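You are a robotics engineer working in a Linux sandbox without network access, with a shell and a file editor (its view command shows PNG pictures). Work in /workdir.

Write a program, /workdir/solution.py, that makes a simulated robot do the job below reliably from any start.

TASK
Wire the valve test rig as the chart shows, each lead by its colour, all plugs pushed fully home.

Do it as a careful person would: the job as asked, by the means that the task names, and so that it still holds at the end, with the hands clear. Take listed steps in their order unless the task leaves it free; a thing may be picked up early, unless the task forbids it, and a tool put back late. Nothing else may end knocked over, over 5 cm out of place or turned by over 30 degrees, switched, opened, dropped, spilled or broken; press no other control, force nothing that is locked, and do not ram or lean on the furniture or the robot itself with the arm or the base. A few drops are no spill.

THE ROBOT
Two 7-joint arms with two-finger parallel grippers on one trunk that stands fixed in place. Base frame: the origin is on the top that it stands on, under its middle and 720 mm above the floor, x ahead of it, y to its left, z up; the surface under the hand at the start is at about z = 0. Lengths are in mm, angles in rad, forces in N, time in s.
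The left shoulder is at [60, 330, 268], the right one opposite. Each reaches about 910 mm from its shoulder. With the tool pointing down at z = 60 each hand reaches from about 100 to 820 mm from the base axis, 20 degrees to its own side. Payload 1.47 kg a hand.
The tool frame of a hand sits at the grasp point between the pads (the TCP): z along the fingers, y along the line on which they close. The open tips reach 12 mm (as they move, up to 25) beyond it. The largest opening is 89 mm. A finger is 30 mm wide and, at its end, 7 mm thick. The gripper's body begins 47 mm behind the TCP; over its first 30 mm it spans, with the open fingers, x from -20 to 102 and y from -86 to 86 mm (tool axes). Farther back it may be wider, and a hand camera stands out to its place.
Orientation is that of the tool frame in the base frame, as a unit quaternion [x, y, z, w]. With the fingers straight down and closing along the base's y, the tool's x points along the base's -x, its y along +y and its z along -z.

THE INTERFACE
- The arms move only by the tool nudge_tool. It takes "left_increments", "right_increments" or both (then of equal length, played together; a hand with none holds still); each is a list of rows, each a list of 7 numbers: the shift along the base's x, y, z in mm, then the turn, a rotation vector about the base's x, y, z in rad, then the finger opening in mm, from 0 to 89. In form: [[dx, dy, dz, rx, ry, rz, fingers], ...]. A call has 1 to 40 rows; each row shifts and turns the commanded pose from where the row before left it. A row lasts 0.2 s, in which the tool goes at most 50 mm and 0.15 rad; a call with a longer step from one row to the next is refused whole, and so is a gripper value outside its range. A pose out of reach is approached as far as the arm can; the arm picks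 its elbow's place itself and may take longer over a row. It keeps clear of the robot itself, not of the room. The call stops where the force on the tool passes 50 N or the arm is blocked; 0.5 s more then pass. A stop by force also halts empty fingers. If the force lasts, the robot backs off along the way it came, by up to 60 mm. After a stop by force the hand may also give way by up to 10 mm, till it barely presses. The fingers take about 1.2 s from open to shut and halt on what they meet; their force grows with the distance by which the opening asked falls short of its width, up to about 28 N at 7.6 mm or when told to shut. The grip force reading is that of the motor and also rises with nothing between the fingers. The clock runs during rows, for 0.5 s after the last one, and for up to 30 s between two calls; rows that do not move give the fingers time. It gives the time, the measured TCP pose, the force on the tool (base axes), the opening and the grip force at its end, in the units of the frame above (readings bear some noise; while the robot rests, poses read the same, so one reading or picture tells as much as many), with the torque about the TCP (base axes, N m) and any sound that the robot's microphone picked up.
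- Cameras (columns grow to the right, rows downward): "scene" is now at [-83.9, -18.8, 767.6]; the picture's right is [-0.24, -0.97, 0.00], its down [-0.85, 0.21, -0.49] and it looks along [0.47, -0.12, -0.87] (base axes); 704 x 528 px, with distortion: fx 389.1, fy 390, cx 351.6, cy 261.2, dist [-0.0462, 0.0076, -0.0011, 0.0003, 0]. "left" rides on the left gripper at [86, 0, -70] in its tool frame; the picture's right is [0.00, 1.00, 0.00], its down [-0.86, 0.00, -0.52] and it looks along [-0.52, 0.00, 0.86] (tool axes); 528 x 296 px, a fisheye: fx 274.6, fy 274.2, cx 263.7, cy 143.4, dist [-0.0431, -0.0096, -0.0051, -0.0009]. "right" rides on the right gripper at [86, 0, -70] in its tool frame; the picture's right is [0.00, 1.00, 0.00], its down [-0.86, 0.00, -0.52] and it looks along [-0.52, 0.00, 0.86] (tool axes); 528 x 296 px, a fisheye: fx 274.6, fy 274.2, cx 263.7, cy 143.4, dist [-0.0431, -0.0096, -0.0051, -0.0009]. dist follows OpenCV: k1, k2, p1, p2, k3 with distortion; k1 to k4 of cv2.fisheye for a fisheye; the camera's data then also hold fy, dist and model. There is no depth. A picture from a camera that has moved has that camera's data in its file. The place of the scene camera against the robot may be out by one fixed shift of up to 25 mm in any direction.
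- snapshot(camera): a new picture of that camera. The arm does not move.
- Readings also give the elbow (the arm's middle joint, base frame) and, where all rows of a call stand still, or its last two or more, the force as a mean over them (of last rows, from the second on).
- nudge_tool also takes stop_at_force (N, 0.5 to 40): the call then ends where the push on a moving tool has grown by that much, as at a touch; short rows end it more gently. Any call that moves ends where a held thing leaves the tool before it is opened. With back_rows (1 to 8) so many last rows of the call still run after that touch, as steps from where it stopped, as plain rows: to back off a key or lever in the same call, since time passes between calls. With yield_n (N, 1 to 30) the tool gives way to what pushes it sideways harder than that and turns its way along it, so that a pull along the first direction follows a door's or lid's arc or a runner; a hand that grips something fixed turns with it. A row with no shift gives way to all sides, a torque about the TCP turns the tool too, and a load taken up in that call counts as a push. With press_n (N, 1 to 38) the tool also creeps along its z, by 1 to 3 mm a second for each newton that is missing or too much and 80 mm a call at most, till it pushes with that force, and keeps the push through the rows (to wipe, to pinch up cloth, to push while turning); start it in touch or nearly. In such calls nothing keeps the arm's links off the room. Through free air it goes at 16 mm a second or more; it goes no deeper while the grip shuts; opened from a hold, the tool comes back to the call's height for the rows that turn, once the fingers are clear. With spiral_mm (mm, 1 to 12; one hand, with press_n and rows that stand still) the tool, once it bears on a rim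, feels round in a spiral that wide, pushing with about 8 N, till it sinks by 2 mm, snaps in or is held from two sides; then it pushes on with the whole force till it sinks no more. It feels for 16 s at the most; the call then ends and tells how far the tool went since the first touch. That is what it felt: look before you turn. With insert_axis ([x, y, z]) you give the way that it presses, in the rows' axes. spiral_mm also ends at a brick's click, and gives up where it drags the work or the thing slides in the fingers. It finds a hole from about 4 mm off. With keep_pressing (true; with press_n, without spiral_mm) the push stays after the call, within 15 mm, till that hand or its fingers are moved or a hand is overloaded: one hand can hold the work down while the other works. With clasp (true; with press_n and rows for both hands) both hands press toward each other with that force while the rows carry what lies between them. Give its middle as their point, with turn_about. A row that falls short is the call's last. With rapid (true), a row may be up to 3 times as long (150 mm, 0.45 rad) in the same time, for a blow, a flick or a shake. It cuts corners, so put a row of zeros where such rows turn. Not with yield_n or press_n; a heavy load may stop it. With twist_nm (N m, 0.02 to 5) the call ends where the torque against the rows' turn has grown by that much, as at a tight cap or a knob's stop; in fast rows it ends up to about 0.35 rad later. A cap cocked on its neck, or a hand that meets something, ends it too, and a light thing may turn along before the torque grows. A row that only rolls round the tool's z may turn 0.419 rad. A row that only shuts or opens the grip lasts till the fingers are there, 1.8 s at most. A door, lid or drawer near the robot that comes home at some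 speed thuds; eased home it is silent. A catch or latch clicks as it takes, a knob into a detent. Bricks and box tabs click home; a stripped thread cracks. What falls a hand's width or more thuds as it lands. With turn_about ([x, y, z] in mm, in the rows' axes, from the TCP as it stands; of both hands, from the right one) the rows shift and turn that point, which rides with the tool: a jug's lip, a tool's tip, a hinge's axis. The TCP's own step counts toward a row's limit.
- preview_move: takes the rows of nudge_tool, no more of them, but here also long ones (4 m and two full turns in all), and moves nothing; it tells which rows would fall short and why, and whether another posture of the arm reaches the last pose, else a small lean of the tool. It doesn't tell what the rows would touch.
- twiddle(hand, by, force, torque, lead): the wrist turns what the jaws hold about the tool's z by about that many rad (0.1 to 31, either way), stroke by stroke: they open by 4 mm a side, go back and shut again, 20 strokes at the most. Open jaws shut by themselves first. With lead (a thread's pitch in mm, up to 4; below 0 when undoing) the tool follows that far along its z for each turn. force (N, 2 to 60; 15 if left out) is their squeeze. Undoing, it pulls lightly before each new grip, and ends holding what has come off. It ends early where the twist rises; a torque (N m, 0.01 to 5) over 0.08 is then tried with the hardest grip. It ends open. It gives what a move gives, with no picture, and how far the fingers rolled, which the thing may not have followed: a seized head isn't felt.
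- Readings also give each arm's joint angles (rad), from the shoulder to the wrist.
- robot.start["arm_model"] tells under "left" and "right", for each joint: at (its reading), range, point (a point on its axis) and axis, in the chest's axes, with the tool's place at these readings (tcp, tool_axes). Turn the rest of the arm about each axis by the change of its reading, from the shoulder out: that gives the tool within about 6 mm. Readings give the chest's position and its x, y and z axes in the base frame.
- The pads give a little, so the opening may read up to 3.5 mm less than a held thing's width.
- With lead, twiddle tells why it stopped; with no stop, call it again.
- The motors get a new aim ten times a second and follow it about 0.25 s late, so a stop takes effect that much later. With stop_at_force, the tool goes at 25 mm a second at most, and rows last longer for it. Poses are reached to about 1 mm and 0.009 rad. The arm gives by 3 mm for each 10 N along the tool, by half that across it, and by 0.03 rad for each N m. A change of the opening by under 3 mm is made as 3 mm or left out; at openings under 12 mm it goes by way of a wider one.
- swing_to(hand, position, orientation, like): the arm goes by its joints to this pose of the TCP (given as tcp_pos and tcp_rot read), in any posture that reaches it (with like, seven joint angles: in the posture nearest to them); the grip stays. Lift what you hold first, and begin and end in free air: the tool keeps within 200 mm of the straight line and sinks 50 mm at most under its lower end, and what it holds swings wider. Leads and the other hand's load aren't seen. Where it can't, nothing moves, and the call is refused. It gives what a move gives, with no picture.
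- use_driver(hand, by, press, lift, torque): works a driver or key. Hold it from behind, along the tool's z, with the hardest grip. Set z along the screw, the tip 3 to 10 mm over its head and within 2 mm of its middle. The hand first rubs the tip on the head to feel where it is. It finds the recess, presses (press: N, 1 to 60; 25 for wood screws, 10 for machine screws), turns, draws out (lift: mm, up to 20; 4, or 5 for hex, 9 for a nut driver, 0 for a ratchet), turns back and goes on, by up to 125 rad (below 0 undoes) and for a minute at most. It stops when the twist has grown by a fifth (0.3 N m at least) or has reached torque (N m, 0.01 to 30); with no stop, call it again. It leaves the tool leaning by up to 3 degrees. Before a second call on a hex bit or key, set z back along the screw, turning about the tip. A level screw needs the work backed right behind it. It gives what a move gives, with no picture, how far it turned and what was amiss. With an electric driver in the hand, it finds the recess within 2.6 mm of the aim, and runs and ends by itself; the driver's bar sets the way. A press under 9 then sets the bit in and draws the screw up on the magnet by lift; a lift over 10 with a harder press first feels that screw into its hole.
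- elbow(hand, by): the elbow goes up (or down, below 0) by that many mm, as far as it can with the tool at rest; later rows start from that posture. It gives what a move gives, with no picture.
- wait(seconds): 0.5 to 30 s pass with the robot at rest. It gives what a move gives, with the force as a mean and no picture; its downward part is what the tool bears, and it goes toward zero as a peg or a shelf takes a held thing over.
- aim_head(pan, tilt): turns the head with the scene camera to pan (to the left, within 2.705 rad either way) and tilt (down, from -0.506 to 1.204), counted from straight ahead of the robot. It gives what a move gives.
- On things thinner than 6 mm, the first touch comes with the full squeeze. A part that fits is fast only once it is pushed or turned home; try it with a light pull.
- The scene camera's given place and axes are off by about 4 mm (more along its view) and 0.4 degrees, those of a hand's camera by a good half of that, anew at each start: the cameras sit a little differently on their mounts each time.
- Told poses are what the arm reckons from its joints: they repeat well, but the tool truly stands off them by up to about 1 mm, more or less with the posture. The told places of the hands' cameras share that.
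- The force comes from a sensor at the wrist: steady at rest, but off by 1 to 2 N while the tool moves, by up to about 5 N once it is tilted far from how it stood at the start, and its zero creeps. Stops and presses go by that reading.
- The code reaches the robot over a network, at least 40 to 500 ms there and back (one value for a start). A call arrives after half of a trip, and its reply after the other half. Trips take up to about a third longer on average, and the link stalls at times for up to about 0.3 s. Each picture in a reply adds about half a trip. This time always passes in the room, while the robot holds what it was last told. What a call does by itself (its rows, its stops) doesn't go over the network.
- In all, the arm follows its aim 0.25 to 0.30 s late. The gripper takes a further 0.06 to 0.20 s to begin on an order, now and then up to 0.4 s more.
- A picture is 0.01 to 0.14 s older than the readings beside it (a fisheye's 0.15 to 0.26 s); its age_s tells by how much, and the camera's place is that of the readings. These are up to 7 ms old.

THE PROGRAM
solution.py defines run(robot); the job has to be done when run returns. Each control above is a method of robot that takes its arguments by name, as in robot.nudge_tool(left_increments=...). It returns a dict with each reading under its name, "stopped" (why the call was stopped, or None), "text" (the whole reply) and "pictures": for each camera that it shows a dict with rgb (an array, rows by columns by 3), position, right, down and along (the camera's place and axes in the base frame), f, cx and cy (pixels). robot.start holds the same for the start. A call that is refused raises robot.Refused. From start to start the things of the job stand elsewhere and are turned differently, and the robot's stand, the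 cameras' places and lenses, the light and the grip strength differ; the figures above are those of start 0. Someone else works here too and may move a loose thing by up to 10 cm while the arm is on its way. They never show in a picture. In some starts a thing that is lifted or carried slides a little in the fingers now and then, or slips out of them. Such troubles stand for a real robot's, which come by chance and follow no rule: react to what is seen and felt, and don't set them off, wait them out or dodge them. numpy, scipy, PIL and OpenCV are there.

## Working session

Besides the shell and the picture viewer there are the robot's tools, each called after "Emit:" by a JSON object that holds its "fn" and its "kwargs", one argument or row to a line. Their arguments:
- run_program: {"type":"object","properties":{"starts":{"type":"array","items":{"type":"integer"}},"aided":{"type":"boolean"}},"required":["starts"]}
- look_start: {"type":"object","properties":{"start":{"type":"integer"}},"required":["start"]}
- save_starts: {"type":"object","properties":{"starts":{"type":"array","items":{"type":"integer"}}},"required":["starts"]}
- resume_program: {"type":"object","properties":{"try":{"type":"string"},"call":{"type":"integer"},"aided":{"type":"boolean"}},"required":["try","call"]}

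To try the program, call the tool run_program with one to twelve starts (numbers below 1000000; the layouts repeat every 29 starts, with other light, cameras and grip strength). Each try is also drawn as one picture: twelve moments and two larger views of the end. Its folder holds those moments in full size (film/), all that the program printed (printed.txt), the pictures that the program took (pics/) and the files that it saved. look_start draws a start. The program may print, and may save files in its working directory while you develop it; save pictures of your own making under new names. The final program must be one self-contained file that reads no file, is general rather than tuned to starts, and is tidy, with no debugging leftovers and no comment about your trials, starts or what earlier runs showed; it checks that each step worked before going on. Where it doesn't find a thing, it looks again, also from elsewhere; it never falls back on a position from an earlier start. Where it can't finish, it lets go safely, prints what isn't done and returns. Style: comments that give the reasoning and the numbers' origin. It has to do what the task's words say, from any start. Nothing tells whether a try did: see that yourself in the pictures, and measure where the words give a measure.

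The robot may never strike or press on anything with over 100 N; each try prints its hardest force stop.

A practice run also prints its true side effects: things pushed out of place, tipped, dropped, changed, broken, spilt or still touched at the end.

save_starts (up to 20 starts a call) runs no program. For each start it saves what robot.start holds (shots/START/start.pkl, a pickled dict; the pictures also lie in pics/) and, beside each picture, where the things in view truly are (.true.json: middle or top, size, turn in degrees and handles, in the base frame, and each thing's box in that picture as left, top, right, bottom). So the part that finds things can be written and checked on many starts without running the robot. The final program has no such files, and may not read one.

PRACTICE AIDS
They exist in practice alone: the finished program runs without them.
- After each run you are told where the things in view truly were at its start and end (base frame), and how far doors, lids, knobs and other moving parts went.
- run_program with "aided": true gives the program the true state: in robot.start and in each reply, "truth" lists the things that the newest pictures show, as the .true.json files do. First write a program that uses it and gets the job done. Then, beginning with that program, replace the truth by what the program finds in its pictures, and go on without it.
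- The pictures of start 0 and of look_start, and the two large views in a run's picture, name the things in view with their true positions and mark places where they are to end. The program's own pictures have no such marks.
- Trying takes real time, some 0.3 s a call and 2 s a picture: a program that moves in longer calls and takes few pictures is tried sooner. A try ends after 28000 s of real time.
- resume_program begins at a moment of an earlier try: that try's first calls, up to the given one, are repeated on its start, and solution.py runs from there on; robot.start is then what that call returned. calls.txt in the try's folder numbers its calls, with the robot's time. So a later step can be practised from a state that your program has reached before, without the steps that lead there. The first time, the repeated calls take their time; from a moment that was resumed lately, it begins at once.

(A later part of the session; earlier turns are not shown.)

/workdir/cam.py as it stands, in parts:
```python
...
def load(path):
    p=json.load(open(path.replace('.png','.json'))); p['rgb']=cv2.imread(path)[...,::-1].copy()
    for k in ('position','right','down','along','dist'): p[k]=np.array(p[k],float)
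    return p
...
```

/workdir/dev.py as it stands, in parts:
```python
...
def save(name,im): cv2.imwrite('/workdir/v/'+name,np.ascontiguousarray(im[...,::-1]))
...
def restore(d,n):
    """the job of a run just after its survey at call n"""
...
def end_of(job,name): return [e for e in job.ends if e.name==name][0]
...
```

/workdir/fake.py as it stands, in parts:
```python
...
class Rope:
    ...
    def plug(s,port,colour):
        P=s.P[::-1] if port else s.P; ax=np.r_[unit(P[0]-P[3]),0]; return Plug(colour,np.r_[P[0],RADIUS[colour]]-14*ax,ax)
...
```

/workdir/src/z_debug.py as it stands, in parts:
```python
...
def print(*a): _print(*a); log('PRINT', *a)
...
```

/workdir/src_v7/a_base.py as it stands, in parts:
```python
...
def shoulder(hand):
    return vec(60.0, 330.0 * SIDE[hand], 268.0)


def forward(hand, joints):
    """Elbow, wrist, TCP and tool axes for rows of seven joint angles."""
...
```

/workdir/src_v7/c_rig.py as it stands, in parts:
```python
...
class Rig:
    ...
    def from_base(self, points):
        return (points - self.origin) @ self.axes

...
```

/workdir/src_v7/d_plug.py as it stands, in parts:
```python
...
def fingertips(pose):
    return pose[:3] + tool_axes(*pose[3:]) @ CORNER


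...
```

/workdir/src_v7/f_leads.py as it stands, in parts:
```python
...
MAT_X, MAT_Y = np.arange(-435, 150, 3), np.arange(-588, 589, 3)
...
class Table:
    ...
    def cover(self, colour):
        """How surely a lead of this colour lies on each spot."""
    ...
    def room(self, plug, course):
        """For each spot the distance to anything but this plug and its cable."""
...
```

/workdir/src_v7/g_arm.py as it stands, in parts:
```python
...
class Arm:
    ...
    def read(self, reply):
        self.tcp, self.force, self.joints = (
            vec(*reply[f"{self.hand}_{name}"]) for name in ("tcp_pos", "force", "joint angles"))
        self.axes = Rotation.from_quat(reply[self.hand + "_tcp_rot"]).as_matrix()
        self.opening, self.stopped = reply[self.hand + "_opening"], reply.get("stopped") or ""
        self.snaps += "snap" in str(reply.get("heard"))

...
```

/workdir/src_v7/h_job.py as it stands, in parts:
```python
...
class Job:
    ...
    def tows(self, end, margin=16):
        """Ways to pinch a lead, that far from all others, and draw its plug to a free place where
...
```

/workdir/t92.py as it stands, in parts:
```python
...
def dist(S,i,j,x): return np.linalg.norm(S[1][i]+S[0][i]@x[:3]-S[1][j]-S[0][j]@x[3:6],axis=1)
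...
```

```bash
cd /workdir && cat >> t92.py <<'EOF'
print()
res=[]
for x in range(-140,41,10):
  for z in range(-60,260,10):
    for y in (-40,-20,0,20,40):
      for hz in (0,-20,-40):
        p=np.r_[0,0,hz,x,y,z]; db,do=dist(B,0,6,p),dist(O,0,6,p)
        thr=np.sort(db)[-1]; res.append(((do<thr).sum(),x,y,z,hz,db.min(),thr,do.min()))
res.sort()
for r in res[:12]: print(np.round(r,1))
r=res[0]; do=dist(O,0,6,np.r_[0,0,r[4],r[1:4]])
for k in np.argsort(do)[:r[0]]: print(okn[k][2:],okn[k][1],do[k].round())
EOF
python t92.py | tail -n +14 | cut -c1-150 | head -90
```

```text
[ 88.  -70.  -40.  110.  -20.  130.4 149.1 130.3]
[ 90.  -80.  -40.  120.  -40.  118.2 137.6 118.9]
[ 93.  -70.  -40.  100.    0.  134.7 154.5 134.7]
[  94.  -100.   -40.   110.   -40.   100.4  119.8  100.5]
[ 94.  -80.  -40.  110.  -20.  123.3 142.6 123.2]
[  95.  -120.   -40.   100.   -40.    84.6  103.6   84. ]
[  95.  -100.   -20.   110.   -40.   114.3  132.5  113.7]
[ 95.  -90.  -40.  100.  -20.  111.7 131.  111.8]
[ 95.  -80.    0.  120.  -40.  144.1 161.8 143.5]
[  96.  -120.   -20.   100.   -40.   100.4  118.1   99.4]
[ 96.  -80.  -40.  100.    0.  127.9 148.  127.9]
[  97.  -100.   -40.   100.   -20.   105.1  124.6  105.1]
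('043_start183', 1521) [ 0.96 -0.54 -0.94  2.94  2.52 -0.6  -0.72] 130.0
('043_start154', 796) [ 0.6  -0.26 -0.38  2.95  2.6  -0.53  2.23] 131.0
('030_start126', 2266) [ 0.41 -0.38 -0.69  2.96  2.48 -0.56  1.93] 131.0
('030_start119', 608) [ 0.46 -0.2  -0.45  2.94  2.53 -0.57  2.53] 131.0
('030_start126', 2289) [ 0.39 -0.38 -0.68  2.96  2.48 -0.56  1.91] 131.0
('026_start9', 449) [ 0.25 -0.35 -0.54  2.96  2.57 -0.52  1.7 ] 132.0
('043_start183', 1491) [ 0.95 -0.53 -0.96  2.93  2.53 -0.6  -0.8 ] 132.0
('030_start126', 2263) [ 0.42 -0.34 -0.69  2.97  2.46 -0.52  1.96] 134.0
('043_start181', 515) [ 0.3  -0.27 -0.4   2.95  2.56 -0.52  2.15] 134.0
('043_start183', 1129) [ 0.56 -0.25 -0.52  2.92  2.6  -0.57  2.44] 134.0
('043_start177', 660) [ 0.32 -0.19 -0.32  2.93  2.57 -0.55  2.45] 134.0
('043_start183', 555) [ 1.67 -0.58 -1.05  2.92  2.45 -0.64 -0.94] 135.0
('030_start124', 465) [ 2.66 -0.68 -1.23  2.93  2.19 -0.86 -2.7 ] 135.0
('043_start154', 793) [ 0.61 -0.22 -0.39  2.95  2.58 -0.5   2.25] 135.0
('043_start196', 488) [ 1.17 -0.3  -0.7   2.88  2.58 -0.67  2.62] 135.0
('033_start154', 689) [ 0.69 -0.53 -1.05  2.91  2.5  -0.63 -1.12] 135.0
('043_start177', 657) [ 0.33 -0.16 -0.33  2.94  2.56 -0.52  2.48] 135.0
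('030_start126', 1985) [ 1.73 -0.57 -0.91  2.95  2.51 -0.54 -0.33] 135.0
('030_start126', 1935) [ 1.73 -0.58 -0.92  2.95  2.51 -0.54 -0.39] 135.0
('030_start126', 1950) [ 1.72 -0.58 -0.92  2.95  2.51 -0.54 -0.39] 135.0
('030_start119', 605) [ 0.47 -0.16 -0.48  2.94  2.52 -0.53  2.52] 136.0
('030_start126', 2002) [ 1.71 -0.56 -0.9   2.95  2.53 -0.53 -0.35] 136.0
('026_start9', 446) [ 0.25 -0.31 -0.55  2.96  2.57 -0.48  1.72] 136.0
('043_start183', 749) [ 2.33 -0.63 -1.22  2.91  2.26 -0.81 -2.53] 136.0
('043_start181', 512) [ 0.31 -0.24 -0.4   2.96  2.54 -0.48  2.17] 136.0
('033_start148', 603) [ 0.27 -0.18 -0.29  2.92  2.58 -0.55  2.42] 137.0
('043_start183', 1403) [ 0.99 -0.29 -0.75  2.91  2.6  -0.57  2.62] 137.0
('030_start124', 462) [ 2.69 -0.64 -1.26  2.94  2.17 -0.82 -2.67] 137.0
('030_start126', 2614) [ 0.02 -0.38 -0.6   2.93  2.55 -0.55  1.54] 137.0
('043_start183', 746) [ 2.37 -0.59 -1.26  2.92  2.25 -0.77 -2.52] 137.0
('030_start126', 2609) [ 0.08 -0.34 -0.54  2.94  2.59 -0.51  1.57] 137.0
('033_start154', 686) [ 0.71 -0.5  -1.08  2.92  2.5  -0.58 -1.13] 137.0
('030_start126', 1982) [ 1.74 -0.53 -0.93  2.96  2.5  -0.49 -0.33] 138.0
('033_start148', 600) [ 0.27 -0.14 -0.29  2.93  2.56 -0.51  2.45] 139.0
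('030_start126', 1932) [ 1.76 -0.53 -0.95  2.95  2.51 -0.5  -0.39] 139.0
('030_start126', 2565) [ 0.66 -0.57 -0.56  2.88  2.72 -0.63  0.07] 140.0
('043_start174', 570) [ 1.02 -0.47 -0.9   2.92  2.56 -0.54 -0.43] 140.0
('033_start167', 1084) [ 1.61 -0.24 -0.39  2.96  2.4  -0.51  2.16] 141.0
('030_start123', 527) [ 0.68 -0.54 -1.15  2.88  2.46 -0.66 -1.34] 142.0
('043_start183', 1375) [ 0.85 -0.25 -0.65  2.89  2.68 -0.55  2.52] 142.0
('043_start167', 353) [ 1.06 -0.19 -0.64  2.88  2.64 -0.57  2.56] 143.0
('030_start126', 2606) [ 0.1  -0.29 -0.56  2.94  2.58 -0.46  1.57] 143.0
('026_start16', 667) [ 0.36 -0.23 -0.5   2.91  2.56 -0.53  2.24] 143.0
('043_start183', 1553) [ 0.95 -0.23 -0.65  2.89  2.68 -0.54  2.51] 143.0
('043_start196', 484) [ 1.2  -0.21 -0.75  2.88  2.59 -0.58  2.61] 143.0
('026_start16', 664) [ 0.37 -0.2  -0.51  2.92  2.55 -0.5   2.25] 143.0
('026_start9', 454) [ 0.46 -0.31 -0.63  2.91  2.56 -0.53  1.78] 143.0
('026_start9', 418) [ 1.76 -0.54 -0.83  2.92  2.54 -0.53 -0.1 ] 143.0
('030_start126', 1650) [ 1.66 -0.51 -0.82  2.94  2.54 -0.48 -0.07] 144.0
('043_start174', 567) [ 1.06 -0.43 -0.94  2.92  2.57 -0.5  -0.43] 144.0
('033_start145', 454) [ 0.76 -0.23 -0.63  2.88  2.72 -0.55  2.62] 144.0
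('043_start183', 406) [ 1.76 -0.51 -0.83  2.94  2.53 -0.48 -0.07] 144.0
('030_start126', 1633) [ 1.67 -0.51 -0.82  2.94  2.53 -0.48 -0.06] 144.0
('030_start126', 2676) [ 0.41 -0.59 -1.23  2.86  2.38 -0.75 -1.86] 144.0
('030_start126', 1630) [ 1.68 -0.47 -0.85  2.95  2.53 -0.45 -0.06] 144.0
('033_start167', 1081) [ 1.62 -0.21 -0.39  2.97  2.36 -0.47  2.21] 144.0
('033_start152', 520) [ 0.68 -0.52 -1.16  2.87  2.48 -0.65 -1.34] 144.0
('030_start126', 127) [ 1.87 -0.43 -0.81  2.92  2.57 -0.5   0.12] 144.0
('043_start167', 354) [ 1.06 -0.17 -0.64  2.88  2.64 -0.55  2.56] 145.0
('043_start154', 436) [ 1.81 -0.52 -0.89  2.93  2.5  -0.5  -0.1 ] 145.0
('033_start152', 517) [ 0.7  -0.48 -1.18  2.88  2.48 -0.61 -1.34] 145.0
('033_start167', 398) [ 0.94 -0.17 -0.53  2.87  2.69 -0.56  2.51] 145.0
('025_start9', 402) [ 1.75 -0.5  -0.85  2.93  2.55 -0.48 -0.15] 145.0
('043_start183', 403) [ 1.78 -0.47 -0.85  2.95  2.52 -0.44 -0.06] 146.0
('033_start164', 695) [ 0.05 -0.27 -0.45  2.93  2.5  -0.48  1.8 ] 146.0
('043_start183', 1581) [ 0.95 -0.22 -0.66  2.88  2.7  -0.53  2.53] 146.0
('025_start9', 624) [ 1.02 -0.22 -0.63  2.87  2.73 -0.55  2.54] 146.0
('030_start123', 524) [ 0.72 -0.5  -1.2   2.88  2.46 -0.61 -1.34] 146.0
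('033_start154', 240) [ 1.81 -0.52 -0.87  2.93  2.5  -0.49 -0.05] 146.0
('043_start183', 553) [ 1.78 -0.46 -1.19  2.93  2.42 -0.5  -0.93] 146.0
('033_start161', 653) [ 0.31 -0.2  -0.49  2.89  2.59 -0.53  2.23] 147.0
('043_start180', 488) [ 0.8  -0.19 -0.4   2.89  2.62 -0.52  2.18] 147.0
('025_start9', 397) [ 1.76 -0.46 -0.87  2.94  2.55 -0.44 -0.14] 147.0
('026_start9', 416) [ 1.79 -0.48 -0.89  2.94  2.52 -0.45 -0.1 ] 147.0
('043_start196', 485) [ 1.21 -0.17 -0.76  2.88  2.6  -0.54  2.6 ] 147.0
('043_start154', 433) [ 1.82 -0.49 -0.91  2.94  2.49 -0.46 -0.1 ] 147.0
('043_start178', 644) [ 1.23 -0.37 -0.73  2.91  2.73 -0.47 -0.29] 147.0
```

```bash
cd /workdir && cat > t93.py <<'EOF'
exec(open('dev.py').read())
ok,bad=pickle.load(open('guard.pkl','rb'))
bad=[b for b in bad if b[4][4]>2 and b[7][2]<70]
def poses(items):
    T=[];A=[]
    for h,q in items:
        _,_,t,a=forward(h,q); T.append(t[0]-shoulder(h)*(1,1,0)); A.append(a[0])
    return np.array(T),np.array(A)
B=poses([(b[3],b[4]) for b in bad]); O=poses([(o[0],o[1]) for o in ok])
near=(np.linalg.norm(O[0][:,:2],axis=1)<200)&(O[0][:,2]<70); O=(O[0][near],O[1][near]); okn=[o for o,n in zip(ok,near) if n]
def show(t,a):
    c=-t*(1,1,0); loc=c@a; return 'r %.0f z %.0f column in tool %s tilt %.0f'%(np.linalg.norm(t[:2]),t[2],loc.round(0),np.degrees(np.arccos(-a[2,2])))
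seen=set()
for b,t,a in zip(bad,*B):
    k=(b[0],tuple(t.round(-1)))
    if k not in seen: print('BAD',b[0],b[1],show(t,a),b[4])
    seen.add(k)
for k in np.argsort(np.linalg.norm(O[0][:,:2],axis=1))[:70]: print('ok ',okn[k][2:],show(O[0][k],O[1][k]),okn[k][1])
EOF
python t93.py | cut -c1-170
```

```text
BAD 030_start126 2612 r 160 z 34 column in tool [132. -89. -13.] tilt 6 [ 0.04 -0.24 -0.62  2.94  2.54 -0.41  1.55]
BAD 033_start167 400 r 144 z 48 column in tool [  -6. -144.    1.] tilt 10 [ 0.95 -0.15 -0.53  2.87  2.69 -0.54  2.51]
BAD 043_start167 355 r 145 z 48 column in tool [  -3. -145.    1.] tilt 10 [ 1.06 -0.17 -0.64  2.88  2.64 -0.55  2.56]
BAD 043_start183 714 r 141 z 52 column in tool [ 36. 136.  -6.] tilt 10 [ 0.54 -0.25 -0.49  2.94  2.58 -0.56  2.41]
BAD 043_start183 1378 r 139 z 50 column in tool [-15. 138.   2.] tilt 6 [ 0.85 -0.25 -0.65  2.9   2.67 -0.55  2.52]
BAD 043_start183 1431 r 139 z 61 column in tool [   8. -139.   -5.] tilt 32 [ 0.71 -0.92 -1.51  2.8   2.55 -0.75 -1.39]
BAD 043_start183 1434 r 138 z 60 column in tool [  10. -137.   -7.] tilt 32 [ 0.71 -0.92 -1.51  2.81  2.55 -0.74 -1.39]
BAD 043_start183 1494 r 141 z 53 column in tool [   6. -141.   -0.] tilt 6 [ 0.95 -0.53 -0.96  2.93  2.53 -0.6  -0.8 ]
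BAD 043_start183 1554 r 141 z 49 column in tool [-17. 140.   2.] tilt 6 [ 0.95 -0.23 -0.65  2.89  2.68 -0.54  2.51]
BAD 043_start183 1609 r 144 z 51 column in tool [  26. -142.   -2.] tilt 5 [ 1.1  -0.5  -0.94  2.93  2.54 -0.57 -0.67]
BAD 043_start196 486 r 149 z 43 column in tool [  -2. -149.   -0.] tilt 10 [ 1.21 -0.16 -0.77  2.88  2.6  -0.53  2.6 ]
ok  ('031_start155', 578) r 112 z 48 column in tool [-78. -63.  49.] tilt 32 [ 1.27 -0.4  -0.18  3.03 -0.26  1.07 -0.11]
ok  ('033_start161', 616) r 115 z 46 column in tool [-49.  99.  32.] tilt 32 [ 1.39  0.71 -2.13  3.04  0.83  1.33 -0.11]
ok  ('031_start155', 581) r 115 z 55 column in tool [-81. -66.  49.] tilt 31 [ 1.26 -0.45 -0.17  3.03 -0.26  1.1  -0.12]
ok  ('026_start16', 630) r 118 z 46 column in tool [-65.  89.  41.] tilt 32 [ 1.42  0.68 -2.07  3.    0.79  1.31 -0.18]
ok  ('033_start161', 619) r 118 z 54 column in tool [-51. 101.  33.] tilt 32 [ 1.4   0.76 -2.15  3.03  0.82  1.38 -0.1 ]
ok  ('025_start16', 549) r 120 z 53 column in tool [-63.  95.  39.] tilt 32 [-1.09 -0.48  0.3   3.05  0.42  1.11  0.17]
ok  ('026_start16', 633) r 121 z 55 column in tool [-69.  90.  42.] tilt 32 [ 1.43  0.73 -2.1   2.99  0.78  1.36 -0.19]
ok  ('030_start127', 693) r 121 z 54 column in tool [-83. -70.  53.] tilt 33 [ 0.66 -0.39  0.21  3.   -0.11  1.07 -0.25]
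ok  ('033_start151', 527) r 122 z 54 column in tool [-60.  99.  37.] tilt 32 [-0.58 -0.47  0.08  3.06  0.34  1.08  0.25]
ok  ('026_start19', 399) r 122 z 46 column in tool [-103.    0.   66.] tilt 33 [ 1.08 -0.31  0.33  2.96  0.11  1.05 -0.09]
ok  ('033_start164', 352) r 122 z 46 column in tool [-103.    2.   66.] tilt 33 [ 1.09 -0.31  0.32  2.96  0.11  1.05 -0.08]
ok  ('043_start180', 456) r 122 z 55 column in tool [-58. 100.  38.] tilt 33 [-0.61 -0.46  0.11  3.05  0.35  1.09  0.26]
ok  ('043_start180', 453) r 122 z 46 column in tool [-61.  99.  38.] tilt 32 [-0.61 -0.43  0.12  3.06  0.36  1.04  0.24]
ok  ('033_start151', 524) r 122 z 47 column in tool [-60. 100.  37.] tilt 32 [-0.57 -0.43  0.09  3.06  0.35  1.04  0.25]
ok  ('026_start19', 402) r 123 z 54 column in tool [-104.    1.   65.] tilt 32 [ 1.08 -0.36  0.32  2.96  0.12  1.09 -0.1 ]
ok  ('033_start164', 355) r 123 z 54 column in tool [-104.    1.   65.] tilt 32 [ 1.09 -0.36  0.31  2.96  0.12  1.09 -0.1 ]
ok  ('030_start122', 543) r 123 z 55 column in tool [-62. 100.  38.] tilt 32 [-0.57 -0.46  0.07  3.05  0.33  1.08  0.26]
ok  ('025_start16', 544) r 124 z 55 column in tool [-65.  98.  40.] tilt 32 [-1.09 -0.47  0.29  3.04  0.42  1.11  0.17]
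ok  ('030_start127', 690) r 124 z 49 column in tool [-86. -72.  52.] tilt 32 [ 0.65 -0.38  0.21  3.01 -0.12  1.03 -0.24]
ok  ('030_start122', 540) r 124 z 48 column in tool [-63. 100.  39.] tilt 32 [-0.57 -0.42  0.08  3.05  0.34  1.04  0.25]
ok  ('025_start16', 575) r 124 z 54 column in tool [-50. 109.  32.] tilt 32 [-1.22 -0.52  0.43  3.06  0.54  1.14  0.18]
ok  ('025_start16', 541) r 124 z 48 column in tool [-66.  97.  40.] tilt 32 [-1.09 -0.43  0.31  3.04  0.43  1.07  0.16]
ok  ('025_start16', 572) r 125 z 46 column in tool [-48. 111.  31.] tilt 33 [-1.23 -0.47  0.45  3.06  0.56  1.1   0.17]
ok  ('030_start128', 515) r 125 z 56 column in tool [ -37. -117.   23.] tilt 32 [ 0.54 -0.63 -0.61  3.08 -0.69  1.23 -0.14]
ok  ('031_start157', 521) r 126 z 51 column in tool [ -42. -116.   26.] tilt 32 [ 0.67 -0.64 -0.78  3.06 -0.76  1.25 -0.07]
ok  ('026_start9', 481) r 128 z 47 column in tool [-36. 120.  24.] tilt 32 [ 1.66 -0.61 -0.81  3.06 -0.79  1.23 -0.08]
ok  ('026_start9', 484) r 129 z 54 column in tool [-37. 122.  23.] tilt 32 [ 1.63 -0.65 -0.76  3.06 -0.77  1.27 -0.09]
ok  ('033_start161', 592) r 129 z 50 column in tool [ -39. -121.   25.] tilt 32 [ 0.41 -0.59 -0.72  3.06 -0.74  1.21 -0.11]
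ok  ('043_start154', 760) r 130 z 54 column in tool [ -38. -122.   24.] tilt 32 [ 0.87 -0.89 -1.66  2.7   2.55 -0.85 -1.66]
ok  ('026_start16', 606) r 131 z 50 column in tool [ -39. -123.   24.] tilt 32 [ 0.37 -0.58 -0.69  3.06 -0.73  1.2  -0.12]
ok  ('031_start155', 584) r 133 z 31 column in tool [ -34. -127.   21.] tilt 32 [ 1.65 -0.48 -0.78  3.07 -0.81  1.09 -0.1 ]
ok  ('043_start154', 757) r 133 z 46 column in tool [ -37. -126.   23.] tilt 32 [ 0.9  -0.89 -1.71  2.69  2.54 -0.82 -1.67]
ok  ('026_start9', 1000) r 137 z 44 column in tool [-61. 122.   7.] tilt 6 [ 1.26 -0.15 -0.53  2.86  2.83 -0.51  2.62]
ok  ('031_start155', 586) r 137 z 57 column in tool [ -35. -131.   20.] tilt 32 [ 1.62 -0.65 -0.72  3.06 -0.78  1.26 -0.13]
ok  ('033_start146', 533) r 137 z 51 column in tool [ -67. -119.   12.] tilt 10 [ 0.87 -0.1  -0.39  2.82  2.85 -0.57  2.71]
ok  ('032_start166', 598) r 137 z 52 column in tool [ -59. -123.   10.] tilt 10 [ 1.01 -0.12 -0.48  2.83  2.82 -0.57  2.69]
ok  ('026_start9', 1003) r 137 z 51 column in tool [-64. 121.   6.] tilt 6 [ 1.24 -0.19 -0.5   2.86  2.83 -0.54  2.63]
ok  ('031_start157', 788) r 137 z 43 column in tool [ -55. -126.    5.] tilt 6 [ 0.66 -0.16 -0.52  2.87  2.81 -0.5   2.6 ]
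ok  ('031_start157', 791) r 138 z 51 column in tool [ -55. -126.    5.] tilt 6 [ 0.65 -0.2  -0.49  2.87  2.8  -0.54  2.62]
ok  ('030_start117', 526) r 138 z 52 column in tool [ -68. -120.   12.] tilt 10 [ 0.73 -0.09 -0.27  2.81  2.88 -0.57  2.66]
ok  ('030_start117', 523) r 139 z 45 column in tool [ -69. -120.   12.] tilt 10 [ 0.74 -0.06 -0.28  2.81  2.88 -0.54  2.67]
ok  ('033_start154', 686) r 139 z 44 column in tool [ -43. -132.    4.] tilt 6 [ 0.71 -0.5  -1.08  2.92  2.5  -0.58 -1.13]
ok  ('031_start155', 1264) r 139 z 47 column in tool [-115.  -35.   71.] tilt 32 [ 0.7  -0.28  0.43  2.92  0.04  1.03 -0.18]
ok  ('033_start146', 530) r 139 z 45 column in tool [ -71. -119.   12.] tilt 10 [ 0.87 -0.07 -0.41  2.81  2.88 -0.54  2.67]
ok  ('033_start145', 454) r 140 z 51 column in tool [ -41. -133.    4.] tilt 6 [ 0.76 -0.23 -0.63  2.88  2.72 -0.55  2.62]
ok  ('043_start183', 1403) r 140 z 51 column in tool [-17. 139.   2.] tilt 6 [ 0.99 -0.29 -0.75  2.91  2.6  -0.57  2.62]
ok  ('030_start116', 452) r 140 z 50 column in tool [ -43. -133.    4.] tilt 6 [ 0.67 -0.2  -0.56  2.87  2.76 -0.54  2.58]
ok  ('030_start126', 1680) r 140 z 48 column in tool [ -50. -127.   32.] tilt 32 [ 0.94 -0.41  0.08  3.05 -0.36  0.99 -0.39]
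ok  ('043_start183', 1521) r 140 z 53 column in tool [  15. -140.   -1.] tilt 6 [ 0.96 -0.54 -0.94  2.94  2.52 -0.6  -0.72]
ok  ('033_start154', 689) r 140 z 52 column in tool [ -45. -133.    5.] tilt 5 [ 0.69 -0.53 -1.05  2.91  2.5  -0.63 -1.12]
ok  ('043_start175', 516) r 140 z 52 column in tool [ -73. -119.   13.] tilt 10 [ 0.73 -0.08 -0.27  2.8   2.89 -0.57  2.67]
ok  ('032_start166', 595) r 141 z 46 column in tool [ -60. -127.   10.] tilt 10 [ 1.03 -0.08 -0.49  2.82  2.83 -0.54  2.67]
ok  ('043_start183', 1491) r 141 z 53 column in tool [   6. -141.   -0.] tilt 6 [ 0.95 -0.53 -0.96  2.93  2.53 -0.6  -0.8 ]
ok  ('043_start175', 513) r 141 z 45 column in tool [ -74. -119.   13.] tilt 10 [ 0.74 -0.05 -0.28  2.8   2.89 -0.54  2.68]
ok  ('030_start126', 1904) r 141 z 58 column in tool [-15. 140.   9.] tilt 32 [ 0.62 -1.5  -1.56  3.06 -0.99  1.48  1.58]
ok  ('030_start126', 1899) r 141 z 56 column in tool [-17. 140.  10.] tilt 32 [ 0.62 -1.5  -1.57  3.06 -1.01  1.48  1.58]
ok  ('030_start126', 1896) r 141 z 46 column in tool [-21. 139.  13.] tilt 32 [ 0.63 -1.49 -1.62  3.05 -1.06  1.47  1.57]
ok  ('043_start183', 1553) r 141 z 49 column in tool [-17. 140.   2.] tilt 6 [ 0.95 -0.23 -0.65  2.89  2.68 -0.54  2.51]
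ok  ('033_start145', 451) r 141 z 44 column in tool [ -41. -135.    4.] tilt 6 [ 0.78 -0.18 -0.68  2.87  2.74 -0.51  2.58]
ok  ('025_start9', 621) r 142 z 44 column in tool [-35. 137.   4.] tilt 6 [ 1.05 -0.17 -0.64  2.87  2.74 -0.51  2.55]
ok  ('031_start155', 1267) r 142 z 54 column in tool [-116.  -35.   74.] tilt 33 [ 0.71 -0.29  0.43  2.9   0.04  1.07 -0.18]
ok  ('043_start183', 1375) r 142 z 51 column in tool [-20. 140.   2.] tilt 6 [ 0.85 -0.25 -0.65  2.89  2.68 -0.55  2.52]
ok  ('025_start9', 624) r 142 z 52 column in tool [-34. 138.   4.] tilt 6 [ 1.02 -0.22 -0.63  2.87  2.73 -0.55  2.54]
ok  ('043_start183', 746) r 143 z 44 column in tool [-112.   88.   12.] tilt 6 [ 2.37 -0.59 -1.26  2.92  2.25 -0.77 -2.52]
ok  ('030_start126', 1683) r 143 z 55 column in tool [ -55. -128.   33.] tilt 32 [ 0.95 -0.44  0.09  3.04 -0.34  1.02 -0.39]
ok  ('043_start154', 796) r 143 z 51 column in tool [ 55. 132.  -9.] tilt 10 [ 0.6  -0.26 -0.38  2.95  2.6  -0.53  2.23]
ok  ('043_start183', 1668) r 143 z 50 column in tool [-32. 140.   3.] tilt 6 [ 1.02 -0.21 -0.61  2.87  2.73 -0.54  2.53]
ok  ('043_start183', 1581) r 143 z 48 column in tool [-27. 141.   2.] tilt 6 [ 0.95 -0.22 -0.66  2.88  2.7  -0.53  2.53]
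ok  ('033_start167', 398) r 144 z 52 column in tool [  -7. -143.    2.] tilt 10 [ 0.94 -0.17 -0.53  2.87  2.69 -0.56  2.51]
ok  ('043_start183', 1129) r 144 z 55 column in tool [ 24. 142.  -5.] tilt 10 [ 0.56 -0.25 -0.52  2.92  2.6  -0.57  2.44]
```

```bash
cd /workdir && cat t51.py; cat > t94.py <<'EOF'
exec(open('dev.py').read())
d,n,name='runs/'+sys.argv[1],int(sys.argv[2]),sys.argv[3]
job=restore(d,n); end=end_of(job,name); T=job.table; rig=job.rig
course=T.course(end.plug,end.mate.plug.tail); room=T.room(end.plug,course).reshape(len(MAT_X),-1)
im=np.zeros(room.shape+(3,)); im[...,1]=np.clip(room*4,0,160)
for c,col in (('red',(255,0,0)),('teal',(0,200,255)),('yellow',(255,255,0)),('black',(255,255,255))):
    m=T.cover(c).reshape(room.shape)>0.5; im[m]=col
S=5; im=cv2.resize(im[::-1,::-1].astype('u1'),None,fx=S,fy=S,interpolation=cv2.INTER_NEAREST)
def px(p): x,y,_=rig.from_base(p); return int((MAT_Y[-1]-y)/3*S+S/2),int((MAT_X[-1]-x)/3*S+S/2)
cv2.polylines(im,[np.array([px(p) for p in course])],False,(255,0,255),1)
for k,(arm,grip,st,drop) in enumerate(islice(job.tows(end,*map(int,sys.argv[4:5])),8)):
    cv2.arrowedLine(im,px(fingertips(grip)),px(fingertips(drop)),(255,160,0) if k else (255,255,255),1,tipLength=.05); print(arm.hand,rig.from_base(fingertips(grip)),rig.from_base(fingertips(drop)),np.degrees(grip[3:5]),np.degrees(drop[3]))
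save('a.png',im[200:800,250:1750])
EOF
python t94.py 043_start181 791 "HEAT A"
```

```text
exec(open('dev.py').read())
def diag(run,n,name):
    job=restore('runs/'+run,n); end=end_of(job,name); plug,mate,table=end.plug,end.mate,job.table; rig=job.rig
    print('==',run,n,name,rig.from_base(plug.centre),np.degrees(plug.yaw),'grip gap %.0f'%hand_gap(rig,plug.grip(0,socket_tilt(name))),'grips',any(job.grips(end,plug)),'tows',any(job.tows(end)))
    course=table.course(plug,mate.plug.tail if mate.plug else rig.socket(mate.name)); arc=np.r_[0,np.linalg.norm(np.diff(course,axis=0),axis=1).cumsum()]; room=table.room(plug,course)
    for back in (20,38,58,80,105,135,170,210):
        f,c,r=course[np.searchsorted(arc,back+vec(-14,0,14)).clip(0,len(arc)-1)]; st=Stretch(end.colour,c,unit(f-r))
        g=max(hand_gap(rig,g,st.opening(g)) for way in (0,np.pi) for t,s in PINCHES for g in [st.grip(st.yaw+way+s,t)])
        print('  ',back,rig.from_base(c)[:2].round(),'yaw %.0f room %.0f cover %.1f best gap %.0f pinches %d'%(np.degrees(st.yaw),room[table.index(np.array([f,c,r]))].min(),table.cover(end.colour)[table.index(c)],g,len(job.pinches(st))),'arc %.0f'%arc[-1])
if __name__=='__main__':
    a=sys.argv[1:]
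    for k in range(0,len(a),3): diag(a[k],int(a[k+1]),a[k+2])
left [-61.06 132.63   0.  ] [-164.35  172.38    0.  ] [68.3  32.09] 85.4876227155145
right [-61.06 132.63   0.  ] [-164.35  172.38    0.  ] [68.3  32.09] 85.4876227155145
left [-61.99 136.74   0.  ] [-163.95  177.47    0.  ] [-42.95  32.09] -94.51237728448548
right [-61.99 136.74   0.  ] [-163.95  177.47    0.  ] [-42.95  32.09] -94.51237728448548
left [-61.06 132.63   0.  ] [-180.35  172.37    0.  ] [68.3  32.09] 85.4876227155145
right [-61.06 132.63   0.  ] [-180.35  172.37    0.  ] [68.3  32.09] 85.4876227155145
left [-61.99 136.74   0.  ] [-179.95  177.45    0.  ] [-42.95  32.09] -94.51237728448548
right [-61.99 136.74   0.  ] [-179.95  177.45    0.  ] [-42.95  32.09] -94.51237728448548
```

View /workdir/v/a.png

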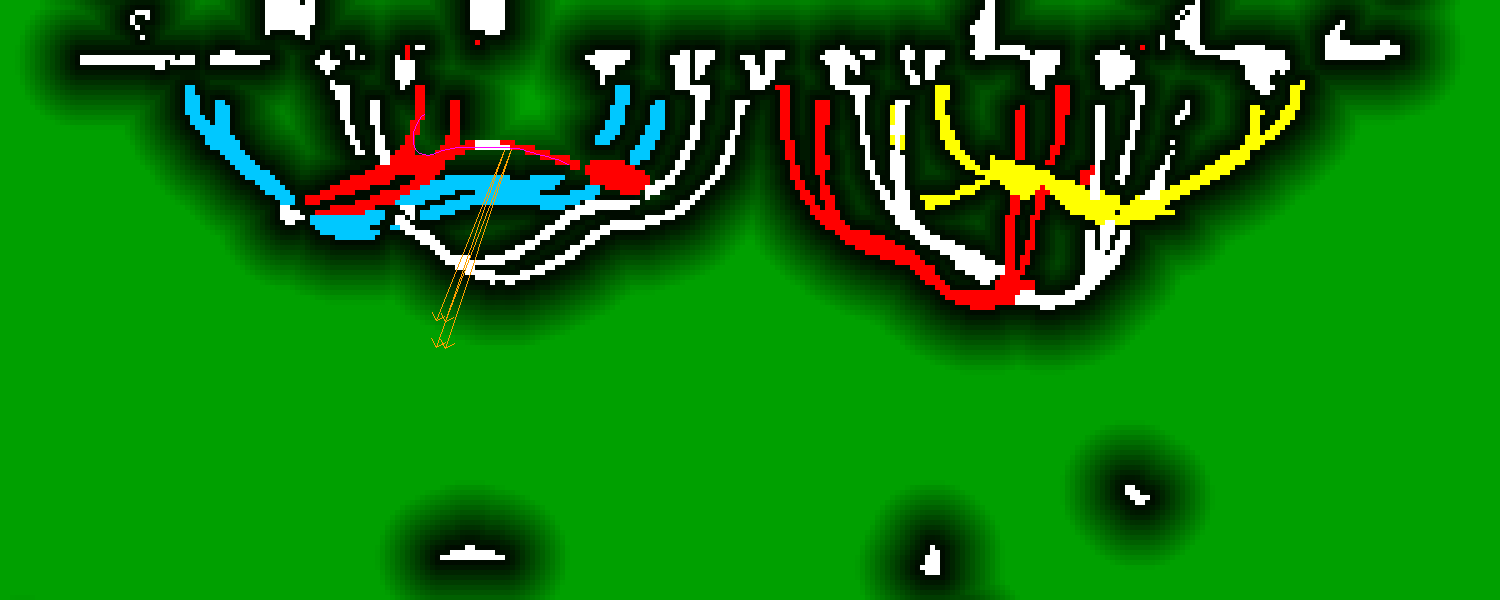

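```bash
cd /workdir && for r in 154 167; do grep -E "^(DO|PRINT)" runs/043_start$r/log.txt | sed -E 's/socket.*aim \[[^]]*\]//' | cut -c1-150; done; grep -n -B6 "PRINT HEAT A: the left" runs/043_start154/log.txt | cut -c1-250
```

```text
DO 52 tow left HEAT A  [-41.5 124.9  29.1 -42.7  32.1   0. ] [-66.5  51.5  29.1 -11.4  32.1   0. ] BODY
PRINT HEAT A: the left arm was held up
DO 76 tow left HEAT A  [-41.5 123.   29.1 -44.9  32.1   0. ] [-66.5  49.6  29.1 -12.4  32.1   0. ] BODY
PRINT HEAT A: the left arm was held up
DO 99 tow left HEAT A  [-41.6 117.8  29.1  44.2  32.1   0. ] [-96.1 -35.   29.1  84.3  32.1   0. ] BODY
PRINT HEAT A: the lead snagged
DO 138 tow right TRIGGER  [ -35.4 -106.1   29.1  323.    32.1    0. ] [-89.  -64.8  29.1 271.4  32.1   0. ]
PRINT TRIGGER: no room for the fingers
DO 158 tow right TRIGGER  [ -29.4 -148.1   29.1  322.4   32.1    0. ] [ -82.9 -106.8   29.1  270.8   32.1    0. ]
PRINT TRIGGER: a finger came down on something
DO 181 tow right TRIGGER  [ -32.3 -145.3   29.1  326.9   32.1    0. ] [ -85.9 -103.8   29.1  275.3   32.1    0. ]
DO 212 tow left HEAT A  [-50.8 110.   29.1  47.8  32.1   0. ] [-154.   149.7   29.1   65.    32.1    0. ] BODY
DO 251 connect left DRIVE B  [-142.5  -97.    27.1   98.6   10.     0. ]
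DO 313 tow left LIGHT  [-126.2   46.7   26.3   87.9    5.7    0. ] [-147.3   40.1   26.3  141.9    5.7    0. ] BODY
DO 348 connect left LIGHT  [-148.3   37.7   27.1  -52.9   10.     0. ]
DO 419 connect left DRIVE A  [-198.2   96.8   27.1  -89.3   10.     0. ]
DO 498 connect left HEAT B  [-230.6  -23.5   27.1   97.2   10.     0. ]
DO 553 connect right VALVE B HEAT  [-195.  -285.7   27.1 -105.    10.     0. ]
PRINT VALVE B HEAT: no way on for the right arm
DO 570 tow right VALVE B HEAT  [-196.1 -289.2   29.1 -103.6   32.1    0. ] [-188.1 -265.3   29.1 -103.6   32.1    0. ] BODY
DO 599 connect right VALVE B HEAT  [-187.8 -261.1   27.1  -99.3   10.     0. ]
DO 651 tow right VALVE B DRIVE  [-126.4 -354.1   26.3  100.     5.7    0. ] [-118.4 -330.1   26.3  100.     5.7    0. ] BODY
DO 686 connect right VALVE B DRIVE  [-122.9 -323.2   27.8  -77.9   14.     0. ]
DO 743 tow left VALVE A DRIVE  [-194.   277.1   29.1  274.3   32.1    0. ] [-171.7  268.5   29.1  307.4   32.1    0. ] BODY
DO 779 connect left VALVE A DRIVE  [-176.1  266.7   27.1   86.4   10.     0. ]
DO 844 tow left VALVE A HEAT  [ -5.8 448.1  26.3 260.    5.7   0. ] [-29.8 456.2  26.3 260.    5.7   0. ] BODY
DO 875 connect left VALVE A HEAT  [-31.6 446.3  27.8  79.3  14.    0. ]
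DO 936 connect left LIGHT POWER  [-114.1  344.    27.1   80.7   10.     0. ]
DO 990 connect left HEAT A  [-194.6   97.7   27.1 -186.4   10.     0. ]
DO 1066 press left HEAT A  [-22.4 112.6  59.    0.1  10.    0. ]
DO 1106 connect left TRIGGER  [-99.5 -31.1  27.1 104.3  10.    0. ]
DO 1183 tow right CAMERA TRIGGER  [ -68.4 -294.4   26.3  -47.     5.7    0. ] [ -92.4 -302.4   26.3  -47.     5.7    0. ]
DO 1212 connect right CAMERA TRIGGER  [ -66.9 -331.9   27.1  -50.    10.     0. ]
PRINT All twelve plugs are home.
DO 39 tow left HEAT A  [-35.5  76.8  29.1 -35.   32.1   0. ] [-91.4 101.   29.1 -41.4  32.1   0. ]
DO 70 connect right HEAT A  [-76.4  45.6  27.1 -73.6  10.    0. ]
PRINT HEAT A: no room for the fingers
DO 87 tow left HEAT A  [-82.4  77.6  26.3 104.6   5.7   0. ] [-138.5  101.6   26.3  104.6    5.7    0. ]
DO 118 connect left TRIGGER  [-88.1  14.5  27.1  90.7  10.    0. ]
DO 172 connect left DRIVE B  [-230.7   19.8   27.1   85.    10.     0. ]
DO 231 connect left HEAT B  [-228.   -64.1   27.1   90.    10.     0. ]
DO 280 connect right DRIVE A  [-270.3   -2.7   27.1  -95.    10.     0. ]
DO 339 connect right VALVE B HEAT  [-217.5 -273.7   27.1  -93.6   10.     0. ]
PRINT VALVE B HEAT: a finger came down on something
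DO 370 tow left VALVE B HEAT  [-202.6 -225.4   26.3   77.8    5.7    0. ] [-178.6 -233.4   26.3   77.8    5.7    0. ]
DO 399 connect right VALVE B HEAT  [-185.8 -283.2   27.1  -92.1   10.     0. ]
DO 481 connect right VALVE B DRIVE  [-136.4 -247.1   27.8 -112.1   14.     0. ]
PRINT VALVE B DRIVE: the plug did not go into its socket
DO 551 connect right LIGHT  [-62.4 153.1  27.1 -70.7  10.    0. ]
PRINT LIGHT: no room for the fingers
DO 566 connect left LIGHT POWER  [-50.2 487.8  27.1  92.9  10.    0. ]
DO 630 press left LIGHT POWER  [-22.5 314.9  58.1  -0.   10.    0. ]
DO 663 connect right LIGHT  [-54.7 133.7  27.1 -31.4  10.    0. ]
DO 718 connect left VALVE A HEAT  [-67.1 355.3  27.8  82.8  14.    0. ]
DO 767 connect left VALVE A DRIVE  [-228.4  259.1   27.1  106.4   10.     0. ]
DO 835 tow left VALVE B DRIVE  [ -66.4 -212.2   26.3  346.7    5.7    0. ] [-200.  -160.5   26.3  434.3    5.7    0. ]
PRINT VALVE B DRIVE: the lead is not where it was seen
DO 851 connect right CAMERA TRIGGER  [ -83.7 -318.    27.1  -87.1   10.     0. ]
DO 900 connect right VALVE B DRIVE  [-138.  -256.6   27.8  -99.3   14.     0. ]
PRINT VALVE B DRIVE: the plug did not go into its socket
DO 969 connect right HEAT A  [-134.8   44.4   27.1 -125.7   10.     0. ]
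DO 1015 connect right VALVE B DRIVE  [-186.2 -267.    27.8  -40.    14.     0. ]
PRINT All twelve plugs are home.
62-59 t92 approach<hover l swing  -> [290.5 236.4 146.9] [-42.9   0.2 -32. ] F [-0.3 -0.2 -0.1] M [ 2 -2  5] op 44.0 g 0.0 gap 104 q4 2.89 q7 0.39 Q 1.13,-0.88,-0.57,2.89,2.42,-0.56,0.39  
63-60 t94 approach<hover l swing  -> [317.8 236.1 104.1] [-42.8  -0.2 -32.1] F [-0.2 -0.4  0. ] M [ 6 -3  5] op 44.0 g 0.2 gap 142 q4 3.00 q7 0.92 Q 1.41,-0.91,-0.87,3.00,1.83,-0.57,0.92  
64-61 t94 hover<tow l nudge [0. 0. 0.] -> [317.5 236.4 104.1] [-42.6  -0.1 -32.1] F [-0.4 -0.4 -0.4] M [ 5 -7  6] op 44.0 g 0.1 gap 141 q4 3.00 q7 0.92 Q 1.41,-0.91,-0.86,3.00,1.83,-0.57,0.92  
65-62 hover<tow snap left
66-62 travel<come_near swing_to REFUSED it found no way there; nothing moved 1.78,-1.40,-1.44,3.05,1.22,-1.12,1.10
67-63 t97 travel<come_near l nudge [  9.9  -2.2 -50. ] -> [326.8 233.8  53.5] [-42.6  -0.1 -32.2] F [-0.4 -0.3 -0.7] M [ 1 -7  6] op 44.0 g 0.1 gap 111 q4 2.91 q7 0.42 Q 0.99,-0.33,-0.64,2.91,2.31,0.04,0.42  
68:PRINT HEAT A: the left arm was held up
--
89-82 t132 approach<hover l swing  -> [290.7 234.1 146.8] [-44.8  -0.  -32. ] F [-0.5 -0.3 -0.3] M [ 3 -8  5] op 44.0 g 0.0 gap 113 q4 2.92 q7 0.56 Q 1.29,-0.99,-0.65,2.92,2.25,-0.67,0.56  
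90-83 t134 approach<hover l swing  -> [317.5 234.1 104.1] [-44.8  -0.  -32. ] F [-0.1 -0.3 -0.3] M [ 2 -2  3] op 44.0 g 0.0 gap 145 q4 2.99 q7 0.87 Q 1.46,-0.96,-0.92,2.99,1.82,-0.62,0.87  
91-84 t135 hover<tow l nudge [0. 0. 0.] -> [317.4 234.3 104.2] [-44.7   0.1 -32. ] F [ 0.  -0.3 -0.2] M [ 4 -1  2] op 44.0 g 0.0 gap 145 q4 2.99 q7 0.87 Q 1.46,-0.96,-0.91,2.99,1.81,-0.62,0.87  
92-85 hover<tow snap left
93-85 travel<come_near swing_to REFUSED it found no way there; nothing moved 1.73,-1.25,-1.39,3.05,1.26,-0.94,1.10
94-86 t138 travel<come_near l nudge [ 10.   -0.9 -50.1] -> [327.2 233.5  53.8] [-45.2  -0.3 -32.3] F [ 0.  -0.4 -0.1] M [5 1 4] op 44.0 g 0.1 gap 110 q4 2.91 q7 0.43 Q 1.08,-0.36,-0.75,2.91,2.23,0.02,0.43  
95:PRINT HEAT A: the left arm was held up
```

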